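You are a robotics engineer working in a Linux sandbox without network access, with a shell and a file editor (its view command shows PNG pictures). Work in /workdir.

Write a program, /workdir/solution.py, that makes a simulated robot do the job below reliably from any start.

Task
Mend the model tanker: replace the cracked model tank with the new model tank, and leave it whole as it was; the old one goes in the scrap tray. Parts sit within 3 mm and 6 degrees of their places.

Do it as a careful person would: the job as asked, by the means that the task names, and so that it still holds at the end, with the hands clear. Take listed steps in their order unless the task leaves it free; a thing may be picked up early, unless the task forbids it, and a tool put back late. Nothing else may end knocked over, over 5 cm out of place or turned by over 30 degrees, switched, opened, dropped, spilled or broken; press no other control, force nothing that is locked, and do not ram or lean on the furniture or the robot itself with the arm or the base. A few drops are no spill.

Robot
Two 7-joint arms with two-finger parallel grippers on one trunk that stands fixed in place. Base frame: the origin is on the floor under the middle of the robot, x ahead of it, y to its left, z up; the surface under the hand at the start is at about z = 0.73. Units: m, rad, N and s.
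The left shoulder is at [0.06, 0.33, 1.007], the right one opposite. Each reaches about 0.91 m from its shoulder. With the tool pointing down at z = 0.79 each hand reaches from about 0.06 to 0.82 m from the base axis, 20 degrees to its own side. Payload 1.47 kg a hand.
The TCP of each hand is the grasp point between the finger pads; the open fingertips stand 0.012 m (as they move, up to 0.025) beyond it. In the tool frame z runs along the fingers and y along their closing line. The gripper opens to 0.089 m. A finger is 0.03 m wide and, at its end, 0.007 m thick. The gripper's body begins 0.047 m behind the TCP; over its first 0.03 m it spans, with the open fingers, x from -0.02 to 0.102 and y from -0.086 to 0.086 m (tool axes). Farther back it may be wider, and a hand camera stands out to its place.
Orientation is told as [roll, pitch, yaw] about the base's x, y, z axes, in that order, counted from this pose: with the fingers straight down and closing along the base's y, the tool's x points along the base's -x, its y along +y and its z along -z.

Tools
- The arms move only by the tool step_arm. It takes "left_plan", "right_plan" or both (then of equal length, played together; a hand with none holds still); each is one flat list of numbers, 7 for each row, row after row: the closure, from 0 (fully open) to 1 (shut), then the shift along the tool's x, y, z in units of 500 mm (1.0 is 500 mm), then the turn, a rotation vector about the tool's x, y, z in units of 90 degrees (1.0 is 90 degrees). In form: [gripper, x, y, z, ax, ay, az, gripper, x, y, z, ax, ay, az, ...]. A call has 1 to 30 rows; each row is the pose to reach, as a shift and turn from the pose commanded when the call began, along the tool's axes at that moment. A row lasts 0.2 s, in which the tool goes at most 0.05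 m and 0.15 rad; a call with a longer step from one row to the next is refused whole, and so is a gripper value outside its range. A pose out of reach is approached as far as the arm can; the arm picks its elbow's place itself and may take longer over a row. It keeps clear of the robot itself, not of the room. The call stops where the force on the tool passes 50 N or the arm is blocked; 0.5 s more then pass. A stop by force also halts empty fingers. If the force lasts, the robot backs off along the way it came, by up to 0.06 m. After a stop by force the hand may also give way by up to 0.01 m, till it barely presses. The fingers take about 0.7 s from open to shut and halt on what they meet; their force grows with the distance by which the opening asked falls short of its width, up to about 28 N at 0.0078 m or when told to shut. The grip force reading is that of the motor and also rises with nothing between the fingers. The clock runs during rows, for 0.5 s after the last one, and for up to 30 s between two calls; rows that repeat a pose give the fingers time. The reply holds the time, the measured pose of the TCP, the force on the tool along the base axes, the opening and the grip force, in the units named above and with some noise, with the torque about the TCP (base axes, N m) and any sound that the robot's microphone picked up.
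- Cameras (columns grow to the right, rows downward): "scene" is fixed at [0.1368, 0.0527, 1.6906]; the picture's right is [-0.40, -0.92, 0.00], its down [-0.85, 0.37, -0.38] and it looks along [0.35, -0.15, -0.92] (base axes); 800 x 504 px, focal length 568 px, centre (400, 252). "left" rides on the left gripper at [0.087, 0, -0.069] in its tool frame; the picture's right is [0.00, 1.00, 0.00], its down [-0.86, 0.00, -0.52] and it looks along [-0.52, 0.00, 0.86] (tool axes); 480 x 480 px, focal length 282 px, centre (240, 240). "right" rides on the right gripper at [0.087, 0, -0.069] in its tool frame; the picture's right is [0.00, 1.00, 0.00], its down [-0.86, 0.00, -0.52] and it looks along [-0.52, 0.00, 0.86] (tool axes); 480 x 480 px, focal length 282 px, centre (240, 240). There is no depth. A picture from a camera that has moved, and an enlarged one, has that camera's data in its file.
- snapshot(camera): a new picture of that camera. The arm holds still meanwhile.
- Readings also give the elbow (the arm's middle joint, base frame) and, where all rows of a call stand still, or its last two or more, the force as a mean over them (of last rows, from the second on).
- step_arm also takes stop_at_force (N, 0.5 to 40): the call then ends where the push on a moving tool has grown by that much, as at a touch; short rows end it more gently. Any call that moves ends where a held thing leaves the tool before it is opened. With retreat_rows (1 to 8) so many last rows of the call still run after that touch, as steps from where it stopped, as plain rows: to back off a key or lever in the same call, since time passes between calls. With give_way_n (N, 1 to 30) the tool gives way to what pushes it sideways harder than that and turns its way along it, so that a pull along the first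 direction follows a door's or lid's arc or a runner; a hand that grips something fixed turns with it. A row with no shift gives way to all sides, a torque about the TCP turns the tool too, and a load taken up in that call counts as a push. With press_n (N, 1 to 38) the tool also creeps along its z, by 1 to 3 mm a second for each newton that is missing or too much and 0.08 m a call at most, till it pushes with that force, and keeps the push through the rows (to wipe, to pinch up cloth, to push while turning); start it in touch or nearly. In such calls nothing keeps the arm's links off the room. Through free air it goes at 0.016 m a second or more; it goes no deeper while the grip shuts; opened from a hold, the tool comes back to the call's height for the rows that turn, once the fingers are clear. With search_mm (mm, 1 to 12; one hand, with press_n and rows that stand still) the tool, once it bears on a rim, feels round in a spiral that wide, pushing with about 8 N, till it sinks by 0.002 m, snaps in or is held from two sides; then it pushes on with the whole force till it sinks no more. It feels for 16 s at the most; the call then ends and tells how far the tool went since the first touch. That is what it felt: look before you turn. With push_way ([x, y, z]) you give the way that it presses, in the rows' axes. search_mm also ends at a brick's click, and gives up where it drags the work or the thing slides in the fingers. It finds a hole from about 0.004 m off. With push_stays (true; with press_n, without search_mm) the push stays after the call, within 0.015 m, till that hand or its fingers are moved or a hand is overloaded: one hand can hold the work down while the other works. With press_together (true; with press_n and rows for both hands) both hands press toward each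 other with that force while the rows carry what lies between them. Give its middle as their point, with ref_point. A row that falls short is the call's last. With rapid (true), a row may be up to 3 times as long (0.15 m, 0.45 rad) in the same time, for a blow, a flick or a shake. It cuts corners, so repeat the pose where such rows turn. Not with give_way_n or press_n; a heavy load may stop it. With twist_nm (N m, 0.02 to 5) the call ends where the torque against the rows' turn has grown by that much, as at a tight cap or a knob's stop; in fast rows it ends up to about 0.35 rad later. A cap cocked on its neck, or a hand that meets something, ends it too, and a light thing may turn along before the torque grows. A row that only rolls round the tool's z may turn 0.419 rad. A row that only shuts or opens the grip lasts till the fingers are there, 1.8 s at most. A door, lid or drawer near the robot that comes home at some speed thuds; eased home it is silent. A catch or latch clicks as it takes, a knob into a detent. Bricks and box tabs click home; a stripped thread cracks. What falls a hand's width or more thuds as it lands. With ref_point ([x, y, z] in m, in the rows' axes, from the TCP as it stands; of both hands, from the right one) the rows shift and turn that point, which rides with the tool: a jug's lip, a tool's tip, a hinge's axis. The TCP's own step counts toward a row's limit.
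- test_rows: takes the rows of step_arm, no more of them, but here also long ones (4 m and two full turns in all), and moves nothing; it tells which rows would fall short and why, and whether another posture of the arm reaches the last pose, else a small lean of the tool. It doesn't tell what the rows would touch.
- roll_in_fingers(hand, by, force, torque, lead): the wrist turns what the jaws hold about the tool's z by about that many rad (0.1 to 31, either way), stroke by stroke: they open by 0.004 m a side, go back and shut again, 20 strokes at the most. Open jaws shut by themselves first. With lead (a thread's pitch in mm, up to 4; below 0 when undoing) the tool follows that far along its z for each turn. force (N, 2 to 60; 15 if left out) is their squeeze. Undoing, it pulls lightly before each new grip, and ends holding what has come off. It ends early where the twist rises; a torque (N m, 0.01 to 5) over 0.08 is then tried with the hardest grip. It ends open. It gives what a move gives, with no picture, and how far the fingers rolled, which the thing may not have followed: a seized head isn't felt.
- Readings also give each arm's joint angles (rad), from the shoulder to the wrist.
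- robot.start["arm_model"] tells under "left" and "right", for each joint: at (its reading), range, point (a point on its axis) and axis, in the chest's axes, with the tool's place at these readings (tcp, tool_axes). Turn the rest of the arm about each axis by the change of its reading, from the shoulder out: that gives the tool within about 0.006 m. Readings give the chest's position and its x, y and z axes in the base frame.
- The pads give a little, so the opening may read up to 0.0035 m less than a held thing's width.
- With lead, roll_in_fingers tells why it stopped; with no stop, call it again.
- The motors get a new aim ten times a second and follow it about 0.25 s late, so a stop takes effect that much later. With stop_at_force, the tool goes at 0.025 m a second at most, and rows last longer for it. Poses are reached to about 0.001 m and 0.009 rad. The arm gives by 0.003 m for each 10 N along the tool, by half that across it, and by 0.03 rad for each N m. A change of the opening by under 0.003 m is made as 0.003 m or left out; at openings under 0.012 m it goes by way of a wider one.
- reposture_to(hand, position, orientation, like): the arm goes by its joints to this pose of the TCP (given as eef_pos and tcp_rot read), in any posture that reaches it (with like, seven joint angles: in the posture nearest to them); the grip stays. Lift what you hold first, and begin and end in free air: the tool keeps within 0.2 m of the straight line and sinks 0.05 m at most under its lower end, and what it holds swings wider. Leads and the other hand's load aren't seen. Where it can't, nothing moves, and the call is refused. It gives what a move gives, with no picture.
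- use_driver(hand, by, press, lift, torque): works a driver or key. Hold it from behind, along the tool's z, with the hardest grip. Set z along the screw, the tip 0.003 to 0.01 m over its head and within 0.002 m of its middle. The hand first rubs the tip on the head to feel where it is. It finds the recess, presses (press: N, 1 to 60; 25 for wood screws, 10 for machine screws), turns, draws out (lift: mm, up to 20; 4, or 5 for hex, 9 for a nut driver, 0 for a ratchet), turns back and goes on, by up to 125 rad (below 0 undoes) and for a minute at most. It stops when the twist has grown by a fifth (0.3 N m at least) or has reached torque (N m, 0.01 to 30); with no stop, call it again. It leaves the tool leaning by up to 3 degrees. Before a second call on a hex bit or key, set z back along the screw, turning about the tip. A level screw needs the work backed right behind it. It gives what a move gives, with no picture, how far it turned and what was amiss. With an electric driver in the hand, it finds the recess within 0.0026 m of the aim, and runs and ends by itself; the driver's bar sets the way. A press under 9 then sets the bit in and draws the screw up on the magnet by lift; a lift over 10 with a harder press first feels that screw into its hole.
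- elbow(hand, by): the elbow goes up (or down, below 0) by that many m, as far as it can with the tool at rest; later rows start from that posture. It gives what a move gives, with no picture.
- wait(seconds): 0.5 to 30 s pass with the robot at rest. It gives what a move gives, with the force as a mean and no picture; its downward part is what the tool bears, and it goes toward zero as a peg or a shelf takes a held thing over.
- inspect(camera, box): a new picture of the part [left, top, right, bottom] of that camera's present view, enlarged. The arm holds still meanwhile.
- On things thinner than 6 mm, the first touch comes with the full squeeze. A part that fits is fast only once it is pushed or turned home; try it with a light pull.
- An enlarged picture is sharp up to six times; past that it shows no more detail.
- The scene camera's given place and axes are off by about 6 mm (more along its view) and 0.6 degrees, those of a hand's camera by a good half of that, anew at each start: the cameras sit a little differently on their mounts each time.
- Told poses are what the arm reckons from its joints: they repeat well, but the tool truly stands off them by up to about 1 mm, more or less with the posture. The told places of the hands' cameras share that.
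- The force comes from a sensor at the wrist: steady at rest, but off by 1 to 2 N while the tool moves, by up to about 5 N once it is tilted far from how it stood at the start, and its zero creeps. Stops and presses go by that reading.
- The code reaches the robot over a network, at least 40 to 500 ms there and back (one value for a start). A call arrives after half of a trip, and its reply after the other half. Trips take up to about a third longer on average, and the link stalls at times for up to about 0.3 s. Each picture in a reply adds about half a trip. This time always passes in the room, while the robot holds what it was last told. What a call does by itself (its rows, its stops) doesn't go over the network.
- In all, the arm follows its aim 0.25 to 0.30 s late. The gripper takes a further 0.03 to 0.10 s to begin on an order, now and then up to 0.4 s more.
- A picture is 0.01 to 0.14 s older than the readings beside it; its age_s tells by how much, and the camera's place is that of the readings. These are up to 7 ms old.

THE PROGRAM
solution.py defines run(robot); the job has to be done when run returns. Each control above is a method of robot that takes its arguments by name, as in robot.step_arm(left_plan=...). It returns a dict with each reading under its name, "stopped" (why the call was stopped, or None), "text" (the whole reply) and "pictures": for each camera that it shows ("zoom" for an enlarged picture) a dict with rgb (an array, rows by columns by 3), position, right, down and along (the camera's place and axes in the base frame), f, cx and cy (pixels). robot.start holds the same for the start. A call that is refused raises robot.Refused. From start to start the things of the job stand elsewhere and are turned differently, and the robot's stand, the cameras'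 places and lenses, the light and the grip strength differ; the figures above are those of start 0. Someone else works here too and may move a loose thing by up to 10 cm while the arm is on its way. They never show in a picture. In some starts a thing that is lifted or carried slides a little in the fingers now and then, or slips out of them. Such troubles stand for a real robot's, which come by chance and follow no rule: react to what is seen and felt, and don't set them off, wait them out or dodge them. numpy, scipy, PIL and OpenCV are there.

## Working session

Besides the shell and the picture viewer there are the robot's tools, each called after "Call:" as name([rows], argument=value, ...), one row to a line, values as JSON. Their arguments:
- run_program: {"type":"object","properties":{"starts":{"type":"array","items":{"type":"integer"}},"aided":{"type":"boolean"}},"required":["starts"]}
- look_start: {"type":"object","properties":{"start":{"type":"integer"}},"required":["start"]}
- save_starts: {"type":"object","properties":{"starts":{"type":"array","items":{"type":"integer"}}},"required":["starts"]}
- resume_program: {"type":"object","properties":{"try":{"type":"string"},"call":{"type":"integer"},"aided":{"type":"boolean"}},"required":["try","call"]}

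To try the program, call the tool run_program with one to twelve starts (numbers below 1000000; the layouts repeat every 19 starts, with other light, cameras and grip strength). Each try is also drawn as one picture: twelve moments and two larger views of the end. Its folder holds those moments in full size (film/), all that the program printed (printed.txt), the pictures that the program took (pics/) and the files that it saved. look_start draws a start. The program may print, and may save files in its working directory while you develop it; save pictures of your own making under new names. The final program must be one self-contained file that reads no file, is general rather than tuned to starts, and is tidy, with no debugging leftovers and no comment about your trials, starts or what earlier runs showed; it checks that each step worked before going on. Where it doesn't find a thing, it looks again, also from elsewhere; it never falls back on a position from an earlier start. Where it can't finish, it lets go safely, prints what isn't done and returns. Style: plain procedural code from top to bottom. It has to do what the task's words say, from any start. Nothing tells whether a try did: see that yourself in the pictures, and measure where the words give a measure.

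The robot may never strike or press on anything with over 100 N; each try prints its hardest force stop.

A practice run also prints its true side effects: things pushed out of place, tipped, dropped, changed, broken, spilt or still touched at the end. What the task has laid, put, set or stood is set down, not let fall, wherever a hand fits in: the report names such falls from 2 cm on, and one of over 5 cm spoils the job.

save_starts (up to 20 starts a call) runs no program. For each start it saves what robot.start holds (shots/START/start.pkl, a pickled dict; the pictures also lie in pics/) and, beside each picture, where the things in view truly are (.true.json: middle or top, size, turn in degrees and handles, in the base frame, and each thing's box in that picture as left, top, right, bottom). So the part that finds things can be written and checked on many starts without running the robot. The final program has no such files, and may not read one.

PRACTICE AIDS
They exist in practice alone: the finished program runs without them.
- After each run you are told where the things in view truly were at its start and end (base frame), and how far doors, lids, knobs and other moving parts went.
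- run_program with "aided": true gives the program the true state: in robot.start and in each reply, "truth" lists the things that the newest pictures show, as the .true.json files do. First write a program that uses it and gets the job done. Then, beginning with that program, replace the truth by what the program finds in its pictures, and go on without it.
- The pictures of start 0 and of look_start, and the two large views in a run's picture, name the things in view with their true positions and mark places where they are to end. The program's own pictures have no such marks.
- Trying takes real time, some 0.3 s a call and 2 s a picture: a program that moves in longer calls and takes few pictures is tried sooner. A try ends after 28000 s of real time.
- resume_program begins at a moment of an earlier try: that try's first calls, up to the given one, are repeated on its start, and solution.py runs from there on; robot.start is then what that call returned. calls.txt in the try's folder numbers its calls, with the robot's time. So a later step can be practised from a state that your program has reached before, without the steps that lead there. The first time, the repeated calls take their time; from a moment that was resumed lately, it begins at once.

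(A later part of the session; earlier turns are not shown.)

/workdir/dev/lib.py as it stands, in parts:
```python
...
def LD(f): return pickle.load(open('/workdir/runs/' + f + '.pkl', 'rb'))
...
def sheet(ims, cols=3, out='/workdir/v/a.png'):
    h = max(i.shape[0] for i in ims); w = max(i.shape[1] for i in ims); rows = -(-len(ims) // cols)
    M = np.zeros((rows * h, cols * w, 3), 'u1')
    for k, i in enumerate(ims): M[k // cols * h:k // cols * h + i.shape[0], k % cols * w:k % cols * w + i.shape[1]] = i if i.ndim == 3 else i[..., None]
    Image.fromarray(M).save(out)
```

View /workdir/start0/pics/000_scene.png

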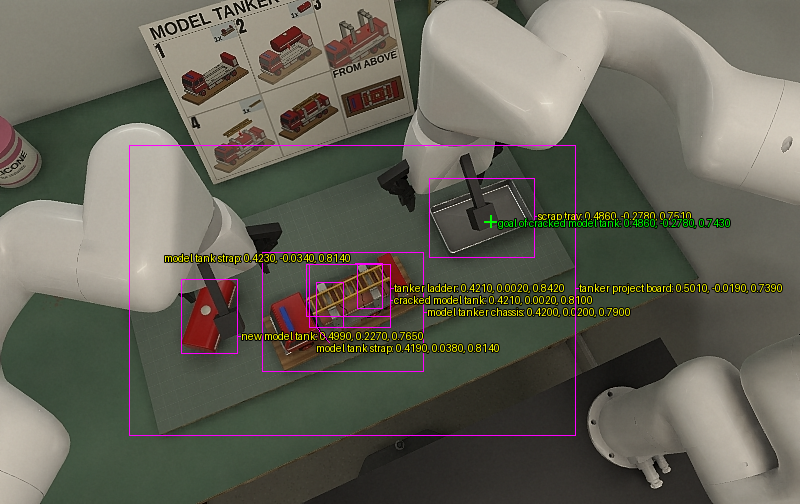

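```bash
cd /workdir; cat dev/x1.py | head -80; ls runs/008_start13 runs/007_start13 runs/009_start0 | head -120; cat shots/0/pics/000_scene.true.json | head -c 3000
```

```text
def run(robot):
    arms = [new_arm(robot.start, n) for n in ('left', 'right')]
    a = arms[0]
    take_rest_posture(robot, a)
    for k, (p, side, lean) in enumerate([((420, 200, 1250), -np.pi / 2, 1.9), ((500, 150, 1250), -2.2, 1.9)]):
        try: move(robot, a, hand_pose(p, side, lean))
        except RuntimeError as e: print(e)
        look(robot, a)
runs/007_start13:
calls.txt
film
film.png
printed.txt
solution.py

runs/008_start13:
calls.txt
film
film.png
m00.pkl
m01.pkl
m02.pkl
m03.pkl
m04.pkl
m05.pkl
m06.pkl
m07.pkl
m08.pkl
m09.pkl
m10.pkl
m11.pkl
m12.pkl
m13.pkl
m14.pkl
m15.pkl
m16.pkl
m17.pkl
m18.pkl
m19.pkl
m20.pkl
m21.pkl
m22.pkl
m23.pkl
m24.pkl
m25.pkl
m26.pkl
m27.pkl
m28.pkl
pics
printed.txt
solution.py

runs/009_start0:
calls.txt
film
film.png
mounts.pkl
pics
printed.txt
solution.py
view000.pkl
view001.pkl
view002.pkl
view003.pkl
view004.pkl
view005.pkl
{"time_s": 0.0, "things": [{"name": "model tanker chassis", "centre": [0.42, 0.02, 0.79], "size": [0.26, 0.1, 0.103], "yaw": -87.0, "tilt": 0, "foot_top_z": [0.739, 0.842], "box": [262, 252, 423, 371]}, {"name": "new model tank", "centre": [0.499, 0.227, 0.765], "size": [0.12, 0.054, 0.053], "yaw": -35.0, "tilt": 0, "foot_top_z": [0.739, 0.792], "box": [181, 279, 237, 353]}, {"name": "tanker ladder", "centre": [0.421, 0.002, 0.842], "size": [0.132, 0.028, 0.01], "yaw": -87.0, "tilt": 0, "foot_top_z": [0.837, 0.847], "box": [306, 264, 390, 316]}, {"name": "model tank strap", "centre": [0.419, 0.038, 0.814], "size": [0.014, 0.062, 0.06], "yaw": -87.0, "tilt": 0, "foot_top_z": [0.784, 0.844], "box": [316, 282, 343, 327]}, {"name": "model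 tank strap", "centre": [0.423, -0.034, 0.814], "size": [0.014, 0.062, 0.06], "yaw": -87.0, "tilt": 0, "foot_top_z": [0.784, 0.844], "box": [357, 263, 382, 308]}, {"name": "cracked model tank", "centre": [0.421, 0.002, 0.81], "size": [0.12, 0.054, 0.053], "yaw": -87.0, "tilt": 0, "foot_top_z": [0.784, 0.837], "box": [309, 264, 390, 327]}, {"name": "scrap tin", "top": [0.486, -0.278, 0.743], "size": [0.164, 0.094], "yaw": -91.0}, {"name": "scrap tray", "centre": [0.486, -0.278, 0.751], "size": [0.17, 0.1, 0.024], "yaw": -91.0, "tilt": 0, "foot_top_z": [0.739, 0.763], "box": [429, 178, 534, 257]}, {"name": "tanker project board", "centre": [0.501, -0.019, 0.739], "size": [0.76, 0.32, 0.018], "yaw": -91.0, "tilt": 0, "foot_top_z": [0.73, 0.748], "box": [129, 145, 575, 435]}]}
```

```bash
cd /workdir; cat dev/base.py; sed -n '/^def run/,$p' runs/008_start13/solution.py; head -c 5000 runs/008_start13/printed.txt
```

```text
import numpy as np, json, pickle
from scipy.spatial.transform import Rotation as Rot
from PIL import Image
R0 = np.diag([-1.0, 1.0, -1.0])
def rpy(r, p, y):
    return Rot.from_euler('xyz', [r, p, y]).as_matrix() @ R0
def meas(rep, h):
    return np.array(rep[h + '_eef_pos'], float), rpy(*rep[h + '_tcp_rot'])
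S = {}
def init(robot):
    S['rep'] = robot.start
    for h in ('left', 'right'):
        p, R = meas(robot.start, h)
        S[h] = dict(p=p, R=R, g=float(np.clip(1 - robot.start[h + '_opening'] / 0.089, 0, 1)))
def rows_to(h, p, R, g, step=0.04, astep=0.13, nmin=1):
    c = S[h]
    d = c['R'].T @ (p - c['p'])
    rv = Rot.from_matrix(c['R'].T @ R).as_rotvec()
    n = max(nmin, int(np.ceil(np.linalg.norm(d) / step)), int(np.ceil(np.linalg.norm(rv) / astep)))
    return [[g, *(d * k / n / 0.5), *(rv * k / n / (np.pi / 2))] for k in range(1, n + 1)]
def move(robot, h, p=None, R=None, g=None, step=0.04, astep=0.13, hold=0, **kw):
    c = S[h]
    p = c['p'] if p is None else np.array(p, float)
    R = c['R'] if R is None else R
    g = c['g'] if g is None else g
    rows = rows_to(h, p, R, g, step, astep)
    if len(rows) + hold > 30:
        pm = (p + c['p']) / 2
        Rm = c['R'] @ Rot.from_rotvec(Rot.from_matrix(c['R'].T @ R).as_rotvec() / 2).as_matrix()
        move(robot, h, pm, Rm, g, step, astep, **kw)
        return move(robot, h, p, R, g, step, astep, hold, **kw)
    rows += [rows[-1]] * hold
    rep = robot.step_arm(**{h + '_plan': [float(x) for r in rows for x in r]}, **kw)
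    S['rep'] = rep
    c['g'] = g
    pm, Rm = meas(rep, h)
    if rep['stopped']:
        c['p'], c['R'] = pm, Rm
    else:
        c['p'], c['R'] = p, R
    print(h, 'to', np.round(p, 4), 'err mm', np.round((pm - p) * 1000, 1), 'rot', np.round(Rot.from_matrix(Rm @ R.T).as_rotvec(), 3), 'F', rep[h + '_wrist_force'], 'open', rep[h + '_opening'], 'gf', rep[h + '_grip_force'], 'stopped', rep['stopped'], 't', rep['clock'])
    return rep
CAMP = np.array([0.087, 0, -0.069])
CAMD = np.array([-0.5154, 0, 0.857])
def pose_looking(target, dist, R):
    cam = np.array(target) - R @ CAMD * dist
    return cam - R @ CAMP
def save(name, pic, extra=None):
    d = dict(pic); d.update(extra or {})
    pickle.dump(d, open(name + '.pkl', 'wb'))
def thing(rep, name, k=0):
    t = rep['truth']
    t = t['things'] if isinstance(t, dict) else t
    return [x for x in t if x['name'] == name][k]
def fk(model, q):
    T = np.eye(4); pts = []; axes = []
    for a, p, q0, qi in zip(model['axis'], model['point'], model['at'], q):
        a = np.array(a) / np.linalg.norm(a); p = np.array(p)
        pts.append(T[:3, :3] @ p + T[:3, 3]); axes.append(T[:3, :3] @ a)
        E = np.eye(4); E[:3, :3] = Rot.from_rotvec(a * (qi - q0)).as_matrix(); E[:3, 3] = p - E[:3, :3] @ p
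        T = T @ E
    off = np.array([0, 0, 1.007])
    return T[:3, :3] @ model['tcp'] + T[:3, 3] + off, T[:3, :3] @ np.array(model['tool_axes']).T, np.array(pts) + off, np.array(axes)
def ik(model, h, p, R):
    from scipy.optimize import least_squares
    s = 1 if h == 'right' else -1
    phi = np.arctan2(p[1] + s * 0.33, p[0] - 0.06)
    x = -R[:, 0]; psi = np.arctan2(x[1], x[0])
    q7 = (s * (phi - psi)) % (2 * np.pi) - np.pi
    q0 = np.array([s * phi, 0.2, 0, 1.6, 0, 1.3, q7])
    def res(q):
        pp, RR, _, _ = fk(model, q)
        return np.r_[(pp - p) * 10, Rot.from_matrix(RR @ R.T).as_rotvec() * 3, 0.02 * q[2]]
    rg = np.array(model['range'])
    r = least_squares(res, np.clip(q0, rg[:, 0] + .01, rg[:, 1] - .01), bounds=(rg[:, 0], rg[:, 1]))
    return r.x, np.linalg.norm(r.fun[:6])
def torpy(R):
    return Rot.from_matrix(R @ R0).as_euler('xyz')
def repost(robot, h, p, R):
    q, e = ik(robot.start['arm_model'][h], h, np.array(p), R)
    rep = robot.reposture_to(hand=h, position=[float(x) for x in p], orientation=[float(x) for x in torpy(R)], like=[float(x) for x in q])
    S[h]['p'], S[h]['R'] = np.array(p, float), R
    S['rep'] = rep
    print('reposture', h, np.round(q, 2), e, rep[h + '_joint angles'], rep[h + '_eef_pos'], rep[h + '_tcp_rot'], rep['stopped'], rep['clock'])
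    return rep
def run(robot):
    init(robot); h = 'right'
    repost(robot, 'left', [0.33, 0.38, 1.05], rpy(0, 0, 1.0))
    R = rpy(0, 0, -1.58)
    repost(robot, 'right', [0.42, -0.1, 1.0], R)
    base = np.array([0.541, -0.032, 0.92])
    q(robot, h, base, R)
    ax = -R[:, 0]; ay = R[:, 1]
    M = np.array([0.08655, 0, -0.0695])
    k = 0
    for dx, dy, dz in [(0,0,0),(0,0,0),(.2,0,0),(.4,0,0),(.6,0,0),(.8,0,0),(1,0,0),(.8,0,0),(.6,0,0),(.4,0,0),(0,0,0),(0,.3,0),(0,.6,0),(0,.9,0),(0,.6,0),(0,.3,0),(0,0,0),(0,0,-4),(0,0,-8),(.3,0,-12),(.3,.3,-16),(0,.3,-20),(0,0,-24),(0,0,-20),(0,0,-24),(0,.5,-20),(0,.5,-24),(.5,.5,-20),(.5,.5,-24)]:
        t = base + (ax * dx + ay * dy + np.array([0, 0, dz])) / 1000
        rep = q(robot, h, t, R)
        sn = robot.snapshot(camera=h); c = sn['pictures'][h]
        Rc = np.c_[c['right'], c['down'], c['along']]; Rm = np.c_[[0, 1, 0], [-0.856, 0, -0.517], [-0.517, 0, 0.856]]
        Rt = Rc @ Rm.T; pc = np.array(c['position']) - Rt @ M
        e = np.array(rep[h + '_eef_pos']) - t; e2 = pc - t
        f = lambda e: np.round([e @ ax * 1000, e @ ay * 1000, e[2] * 1000], 2)
        print((dx, dy, dz), 'eef-cmd', f(e), 'cam-cmd', f(e2), np.round(np.degrees(Rot.from_matrix(Rt @ R.T).as_rotvec()), 3), sn.get(h + '_eef_pos'), c.get('age_s'))
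        save('m%02d' % k, c, dict(cmd=(t, R), opening=rep[h + '_opening'], tcp=meas(rep, h))); k += 1
    print(c['position'], c['right'], sn['text'])
reposture left [-0.18 -0.71  0.    2.41  0.    1.44 -2.32] 1.6458311363992905e-13 [-0.201, -0.712, 0.01, 2.41, 0.009, 1.442, -2.337] [0.3301, 0.3799, 1.0501] [-0.002, -0.002, 0.998] None 2.3
reposture right [ 0.57 -0.16  0.    2.12 -0.    1.18 -0.99] 1.5320563782856284e-12 [0.557, -0.159, 0.01, 2.121, 0.002, 1.182, -0.993] [0.42, -0.1001, 0.9991] [0.0, -0.002, -1.581] None 4.9
(0, 0, 0) eef-cmd [ 0.1 -0.5  0.6] cam-cmd [-0.49 -0.64  0.35] [-0.04  -0.036  0.007] None 0.029
(0, 0, 0) eef-cmd [ 0.1 -0.5  0.5] cam-cmd [-0.49 -0.64  0.35] [-0.04  -0.039  0.007] None 0.033
(0.2, 0, 0) eef-cmd [-0.1 -0.5  0.5] cam-cmd [-0.59 -0.65  0.36] [-0.041 -0.035  0.003] None 0.034
(0.4, 0, 0) eef-cmd [-0.3 -0.5  0.6] cam-cmd [-0.79 -0.65  0.36] [-0.041 -0.034  0.006] None 0.038
(0.6, 0, 0) eef-cmd [-0.5 -0.5  0.6] cam-cmd [-1.09 -0.64  0.35] [-0.04  -0.039  0.007] None 0.019
(0.8, 0, 0) eef-cmd [-0.2   0.51  0.6 ] cam-cmd [-0.59  0.48  0.58] [-0.056 -0.023  0.031] None 0.027
(1, 0, 0) eef-cmd [-0.3   0.51  0.4 ] cam-cmd [-0.89  0.39  0.48] [-0.056 -0.022  0.036] None 0.042
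(0.8, 0, 0) eef-cmd [-0.1   0.51  0.5 ] cam-cmd [-0.69  0.39  0.48] [-0.056 -0.022  0.036] None 0.019
(0.6, 0, 0) eef-cmd [0.1  0.51 0.5 ] cam-cmd [-0.49  0.39  0.48] [-0.056 -0.019  0.036] None 0.024
(0.4, 0, 0) eef-cmd [0.3  0.51 0.5 ] cam-cmd [-0.29  0.39  0.48] [-0.056 -0.019  0.036] None 0.028
(0, 0, 0) eef-cmd [ 0.  -0.4  0.4] cam-cmd [-0.39 -0.47  0.18] [-0.052 -0.051  0.042] None 0.032
(0, 0.3, 0) eef-cmd [ 0.1 -0.6  0.5] cam-cmd [-0.39 -0.68  0.17] [-0.048 -0.053  0.036] None 0.033
(0, 0.6, 0) eef-cmd [-0.31  0.5   0.3 ] cam-cmd [-0.73  0.31  0.13] [-0.025 -0.063  0.023] None 0.037
(0, 0.9, 0) eef-cmd [-0.41 -0.    0.2 ] cam-cmd [-0.73 -0.09  0.03] [-0.025 -0.063  0.023] None 0.015
(0, 0.6, 0) eef-cmd [-0.41  0.4   0.2 ] cam-cmd [-0.73  0.21  0.03] [-0.025 -0.063  0.023] None 0.029
(0, 0.3, 0) eef-cmd [-0.31  0.7   0.2 ] cam-cmd [-0.73  0.51  0.03] [-0.025 -0.062  0.029] None 0.04
(0, 0, 0) eef-cmd [-0.1 -0.5  0.6] cam-cmd [-0.39 -0.7   0.06] [-0.041 -0.044  0.031] None 0.021
(0, 0, -4) eef-cmd [-0.1  0.1  0. ] cam-cmd [-0.41 -0.41 -0.05] [-0.031 -0.043  0.026] None 0.036
(0, 0, -8) eef-cmd [-0.   0.1 -0.2] cam-cmd [-0.58 -0.15 -0.22] [-0.057 -0.007  0.027] None 0.027
(0.3, 0, -12) eef-cmd [ 0.3  -0.09 -0.1 ] cam-cmd [-0.3  -0.21 -0.35] [-0.04  -0.041  0.024] None 0.028
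(0.3, 0.3, -16) eef-cmd [ 0.  -0.4 -0.4] cam-cmd [-0.19 -0.52 -0.33] [-0.046 -0.014  0.035] None 0.029
(0, 0.3, -20) eef-cmd [ 0.3 -0.5 -0.3] cam-cmd [-0.1  -0.53 -0.33] [-0.044 -0.022  0.024] None 0.02
(0, 0, -24) eef-cmd [ 0.3  0.  -0.3] cam-cmd [-0.39 -0.23 -0.13] [-0.046 -0.029  0.02 ] None 0.034
(0, 0, -20) eef-cmd [-0.1  0.2 -0.1] cam-cmd [-0.18  0.07 -0.53] [-0.053 -0.032  0.023] None 0.019
(0, 0, -24) eef-cmd [ 0.2  0.1 -0.5] cam-cmd [-0.49  0.07 -0.23] [-0.046 -0.028  0.026] None 0.03
(0, 0.5, -20) eef-cmd [ 0.2 -0.4  0. ] cam-cmd [-0.42 -0.63 -0.16] [-0.029 -0.04   0.017] None 0.021
(0, 0.5, -24) eef-cmd [ 0.1 -0.2 -0.4] cam-cmd [-0.3  -0.52 -0.64] [-0.041 -0.028  0.029] None 0.042
(0.5, 0.5, -20) eef-cmd [-0.3 -0.4  0.1] cam-cmd [-0.61 -0.73 -0.15] [-0.034 -0.045  0.012] None 0.023
(0.5, 0.5, -24) eef-cmd [-0.4 -0.4 -0.4] cam-cmd [-0.8  -0.6  -0.64] [-0.041 -0.034  0.04 ] None 0.037
[0.5416 0.0549 0.9648] [ 1.0e+00 -8.5e-03  6.0e-04] taken
```

```bash
cd /workdir; ls runs/005_start13 runs/004_start13 runs/006_start13| head -150 | tr '\n' ' '; cat dev/t2.py; cat dev/geo.py | head -60
```

```text
runs/004_start13: above_0.pkl above_1.pkl calls.txt empty_0.pkl empty_1.pkl emptytop_0.pkl emptytop_1.pkl emptytop_2.pkl emptytop_3.pkl film film.png fing0_0.pkl fing0_1.pkl fing0_2.pkl fing0_3.pkl fing100_0.pkl fing100_1.pkl fing100_2.pkl fing100_3.pkl fing30_0.pkl fing30_1.pkl fing30_2.pkl fing30_3.pkl fing68_0.pkl fing68_1.pkl fing68_2.pkl fing68_3.pkl ladopen_0.pkl ladopen_1.pkl ladshut_0.pkl ladshut_1.pkl ladup_0.pkl ladup_1.pkl pics printed.txt s0above_0.pkl s0above_1.pkl s0shut_0.pkl s0shut_1.pkl s0up_0.pkl s0up_1.pkl s1above_0.pkl s1above_1.pkl s1shut_0.pkl s1shut_1.pkl s1up_0.pkl s1up_1.pkl solution.py tabove_0.pkl tabove_1.pkl tray_0.pkl tray_1.pkl tshut_0.pkl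 tshut_1.pkl tup_0.pkl tup_1.pkl  runs/005_start13: calls.txt film film.png pics printed.txt solution.py v00_0.pkl v00_1.pkl v00_2.pkl v01_0.pkl v01_1.pkl v01_2.pkl v02_0.pkl v02_1.pkl v02_2.pkl v03_0.pkl v03_1.pkl v03_2.pkl v04_0.pkl v04_1.pkl v04_2.pkl v04_3.pkl v05_0.pkl v05_1.pkl v05_2.pkl v06_0.pkl v06_1.pkl v06_2.pkl v06_3.pkl v07_0.pkl v07_1.pkl v08_0.pkl v08_1.pkl v09_0.pkl v09_1.pkl v10_0.pkl v10_1.pkl v11_0.pkl v11_1.pkl v12_0.pkl v12_1.pkl v13_0.pkl v14_0.pkl v14_1.pkl v15_0.pkl v15_1.pkl v16_0.pkl v16_1.pkl v17_0.pkl v18_0.pkl v19_0.pkl v20_0.pkl v21_0.pkl v21_1.pkl  runs/006_start13: calls.txt film film.png pics printed.txt solution.py exec(open('/workdir/dev/lib.py').read())
sys.path.insert(0, 'dev'); from base import fk, ik
def house(model, q, L=0.15):
    p, R, pts, ax = fk(model, q); return (pts[3] - ax[3] * L)[1] * 1000
S = [pickle.load(open(f'shots/{k}/start.pkl', 'rb')) for k in range(38)]
m = S[0]['arm_model']['right']
for p, side in (((330, -360, 1057), .8), ((480, -300, 1080), .8), ((450, -330, 1057), .8), ((520, -220, 1080), 1.2), ((540, -250, 1080), 1.2)):
    T = hand_pose(p, side); q1, e = ik(m, 'right', T[:3, 3] / 1000, T[:3, :3])
    worst = []
    for s in S:
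        mm = s['arm_model']['right']; q0 = np.array(mm['at']); h = [house(mm, q0 + (q1 - q0) * t) for t in np.linspace(0, 1, 11)]
        worst.append(min(h) - h[0] if min(h) < -480 else 0)
    print(p, q1, round(house(m, q1)), np.round(sorted(worst)[:8]))
for z in (790, 925):
  for x in (350, 420, 500, 600):
    out = []
    for y in (-400, -300, -200, -100, 0, 100, 200):
        T = hand_pose((x, y, z), 1.57); q, e = ik(m, 'right', T[:3, 3] / 1000, T[:3, :3]); out.append(round(house(m, q)))
    print(z, x, out)
print(np.array([s['right_eef_pos'] + s['left_eef_pos'] for s in S]).min(0), np.array([s['right_eef_pos'] + s['left_eef_pos'] for s in S]).max(0))
import numpy as np, pickle, json
def load(i): return pickle.load(open(f'/workdir/shots/{i}/start.pkl','rb'))
def back(p,u,v,z):
    d=np.array(p['along'])+np.array(p['right'])*(u-p['cx'])/p['f']+np.array(p['down'])*(v-p['cy'])/p['f']
    o=np.array(p['position']); return o+d*(z-o[2])/d[2]
def ortho(p,z,x0=0.1,x1=1.2,y0=-0.9,y1=0.7,res=0.004):
    import cv2
    xs=np.arange(x1,x0,-res); ys=np.arange(y1,y0,-res)
    X,Y=np.meshgrid(xs,ys,indexing='ij')
    P=np.stack([X,Y,np.full_like(X,z)],-1)-np.array(p['position'])
    w=P@np.array(p['along']); u=P@np.array(p['right'])/w*p['f']+p['cx']; v=P@np.array(p['down'])/w*p['f']+p['cy']
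    return cv2.remap(p['rgb'],(u-.5).astype('f4'),(v-.5).astype('f4'),cv2.INTER_LINEAR)
```

```bash
cd /workdir; cat > /tmp/m.py <<'E'
exec(open('/workdir/dev/lib.py').read())
names='above_0 ladopen_0 ladshut_0 ladup_0 s0above_0 s0shut_0 s0up_0 tabove_0 tshut_0 tup_0 empty_0 tray_0'.split()
sheet([LD('004_start13/'+n)['rgb'] for n in names],4)
E
python /tmp/m.py; sed -n '/^def run/,$p' runs/007_start13/solution.py; cat runs/007_start13/printed.txt | head -70
```

```text
def run(robot):
    h = 'right'
    S['rep'] = rep = robot.wait(seconds=0.5)
    for a in ('left', 'right'):
        p, R = meas(S['rep'], a); S[a] = dict(p=p, R=R, g=1.0)
    R = S[h]['R']; ax = -R[:, 0]; ay = R[:, 1]
    p0 = S[h]['p'].copy(); z0 = p0[2] - 0.010
    base = p0 + [0, 0, 0.075]
    q(robot, h, base, R)
    for k, (dx, dy) in enumerate([(0, 0), (0, 0), (.3, 0), (.6, 0), (.9, 0), (.6, 0), (.3, 0), (0, 0), (-.3, 0), (0, 0), (0, .3), (0, .6), (0, .9), (0, .6), (0, .3), (0, 0), (0, -.3), (0, 0)]):
        t = base + (ax * dx + ay * dy) / 1000 - [0, 0, 0.004 * (k + 1)]
        rep = q(robot, h, t, R)
        e = np.array(rep[h + '_eef_pos']) - p0
        print('cmd', dx, dy, 'got', np.round([e @ ax * 1000, e @ ay * 1000, (rep[h + '_eef_pos'][2] - t[2]) * 1000], 1), rep[h + '_tcp_rot'])
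    q(robot, h, p0, R)
    for dx, dy in [(0, 0), (1.2, 0), (-1.2, 1), (0, -1.5)]:
        q(robot, h, [S[h]['p'][0], S[h]['p'][1], z0 + 0.014], R, step=0.003)
        t = p0 + (ax * dx + ay * dy) / 1000; t[2] = z0 + 0.009
        rep = q(robot, h, t, R); line('aim %s %s' % (dx, dy), rep, h, z0)
        rep = q(robot, h, t - [0, 0, 0.012], R, step=0.001, stop_at_force=2.5); line('   touch', rep, h, z0)
        rep = robot.step_arm(right_plan=[1, 0, 0, 0, 0, 0, 0] * 3, press_n=10, search_mm=2.5); line('   search', rep, h, z0)
        if dx == 0 and dy == 0: print(rep['text'])
        S[h]['p'], _ = meas(rep, h)
    for f in (10, 13, 16, 20, 24, 28, 32, 36):
        rep = robot.step_arm(right_plan=[1, 0, 0, 0, 0, 0, 0] * 5, press_n=f); line('   press %d' % f, rep, h, z0)
        if 'click' in rep['text']: break
cmd 0 0 got [-0.1  0.  -0.2] [0.0, 0.003, -1.592]
cmd 0 0 got [-0.5  0.1 -0.5] [0.0, 0.003, -1.592]
cmd 0.3 0 got [-0.6  0.7 -0.7] [0.002, 0.003, -1.592]
cmd 0.6 0 got [ 0.3  0.  -0.5] [0.0, 0.003, -1.592]
cmd 0.9 0 got [0.6 0.7 0. ] [0.002, 0.003, -1.592]
cmd 0.6 0 got [ 0.2 -0.4 -0.5] [0.002, 0.003, -1.592]
cmd 0.3 0 got [-0.  -0.1 -0.2] [0.002, 0.003, -1.592]
cmd 0 0 got [-0.3  0.2  0.4] [0.002, 0.003, -1.592]
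cmd -0.3 0 got [-0.5  0.3 -0.1] [0.002, 0.003, -1.592]
cmd 0 0 got [-0.7  0.3 -0.3] [0.0, 0.003, -1.592]
cmd 0 0.3 got [-0.4  0.2  0.4] [0.002, 0.003, -1.59]
cmd 0 0.6 got [-0.2  1.1 -0. ] [0.002, 0.003, -1.592]
cmd 0 0.9 got [ 0.2  1.1 -0.4] [0.002, 0.003, -1.592]
cmd 0 0.6 got [ 0.   1.1 -0.6] [0.0, 0.003, -1.592]
cmd 0 0.3 got [-0.3  0.3 -0.5] [0.002, 0.003, -1.592]
cmd 0 0 got [-0.7  0.3 -0.5] [0.002, 0.003, -1.592]
cmd 0 -0.3 got [-0.5  0.2  0.5] [0.002, 0.003, -1.592]
cmd 0 0 got [-0.4  0.3  0.2] [0.002, 0.003, -1.592]
aim 0 0 dz 8.4 [0.5412, -0.0683] [0.1, 0.3, 0.3] [0.542, -0.014, 0.79] -91.0  [] 65.1
   touch dz 5.7 [0.5411, -0.0685] [-0.2, 0.0, -0.3] [0.542, -0.014, 0.79] -91.0 stopped in row 6 (right hand): the force on the tool changed by as much as was asked; the commanded pose now lies on the row's line, as far along as t [] 67.2
   search dz 1.4 [0.5367, -0.0724] [-0.1, -0.5, 1.7] [0.539, -0.017, 0.79] -91.0 stopped in row 3 (right hand): it sank and bears again, or is held from two sides; the commanded pose is now the measured one [] 75.3
clock: 75.3
left_eef_pos: [0.3301, 0.3799, 1.05]
left_tcp_rot: [-0.002, -0.002, 0.997]
left_wrist_force: [0.2, 0.2, 0.2]
left_mean force: [0.2, 0.13, 0.19]
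left_ft_torque: [-0.03, 0.04, 0.01]
left_opening: 0.0889
left_grip_force: 0.0
left_joint angles: [-0.197, -0.712, 0.01, 2.41, 0.007, 1.442, -2.337]
left_elbow: [-0.0892, 0.3001, 1.263]
right_eef_pos: [0.5367, -0.0724, 0.8333]
right_tcp_rot: [0.026, 0.024, -1.602]
right_wrist_force: [-0.1, -0.5, 1.7]
right_mean force: [-1.04, -0.81, 7.42]
right_ft_torque: [0.03, 0.01, -0.01]
right_opening: 0.0624
right_grip_force: 28.1
right_joint angles: [0.471, 0.38, 0.024, 1.96, 0.0, 0.766, -1.047]
right_elbow: [0.1999, -0.258, 1.26]
right joints allow a turn about the tool's z of: [4.712, -2.618]
the right tool went since the first touch: [-0.0047, -0.0038, 0.0002]
chest position: [0.0001, -0.0001, 1.0072]
chest axes: [[1.0, 0.0, 0.0], [0.0, 1.0, 0.0], [0.0, 0.0, 1.0]]
stopped in row 3 (right hand): it sank and bears again, or is held from two sides; the commanded pose is now the measured one
aim 1.2 0 dz 7.7 [0.5389, -0.0707] [-2.4, -0.9, 0.0] [0.539, -0.017, 0.79] -91.0  [] 78.0
   touch dz 7.2 [0.5392, -0.0702] [-3.9, -1.5, 1.9] [0.539, -0.017, 0.79] -91.0 stopped in row 3 (right hand): the force on the tool changed by as much as was asked; the commanded pose now lies on the row's line, as far along as t [] 79.4
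   search dz 0.7 [0.537, -0.0721] [-0.5, -0.3, 1.1] [0.54, -0.017, 0.79] -91.0 stopped in row 3 (right hand): it sank and bears again, or is held from two sides; the commanded pose is now the measured one [] 90.9
aim -1.2 1 dz 8.0 [0.5393, -0.0681] [-3.7, -0.9, 0.8] [0.54, -0.017, 0.79] -91.0  [] 93.5
   touch dz 6.8 [0.5397, -0.0676] [-2.7, -1.1, 0.9] [0.54, -0.017, 0.79] -91.0 stopped in row 5 (right hand): the force on the tool changed by as much as was asked; the commanded pose now lies on the row's line, as far along as t [] 95.2
   search dz 6.3 [0.5406, -0.0709] [2.0, -2.8, 9.2] [0.543, -0.018, 0.79] -90.0  [] 112.5
aim 0 -1.5 dz 5.8 [0.5373, -0.0689] [2.5, -2.6, 3.9] [0.54, -0.019, 0.79] -91.0  [] 114.8
   touch dz 5.8 [0.5374, -0.0684] [0.6, -0.5, 0.2] [0.54, -0.019, 0.79] -91.0 stopped in row 2 (right hand): the force on the tool changed by as much as was asked; the commanded pose now lies on the row's line, as far along as t [] 115.9
   search dz -1.5 [0.5417, -0.0715] [-0.6, -0.1, 1.7] [0.542, -0.019, 0.79] -90.0 stopped in row 3 (right hand): it sank and bears again, or is held from two sides; the commanded pose is now the measured one [] 133.6
   press 10 dz -2.0 [0.5418, -0.0712] [-4.0, -2.5, 9.5] [0.542, -0.019, 0.79] -90.0  [] 135.3
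   press 13 dz -2.0 [0.5418, -0.071] [-5.3, -3.1, 12.7] [0.542, -0.019, 0.79] -90.0  [] 137.1
   press 16 dz -2.1 [0.5419, -0.071] [-7.1, -4.0, 15.9] [0.542, -0.019, 0.79] -90.0  [] 138.8
   press 20 dz -3.5 [0.5417, -0.0721] [-13.0, -8.2, 22.8] [0.542, -0.019, 0.79] -90.0  ['heard: snap'] 140.5
   press 24 dz -3.5 [0.5418, -0.072] [-12.4, -8.2, 24.2] [0.542, -0.019, 0.79] -90.0  [] 142.2
   press 28 dz -8.4 [0.5419, -0.0709] [-11.7, -7.1, 25.6] [0.542, -0.019, 0.79] -90.0  [] 144.0
   press 32 dz -20.5 [0.5424, -0.069] [-10.5, -3.4, 25.1] [0.542, -0.019, 0.79] -90.0  [] 145.7
   press 36 dz -20.6 [0.5424, -0.0689] [-15.9, -6.6, 35.4] [0.542, -0.019, 0.79] -90.0  [] 147.5
```

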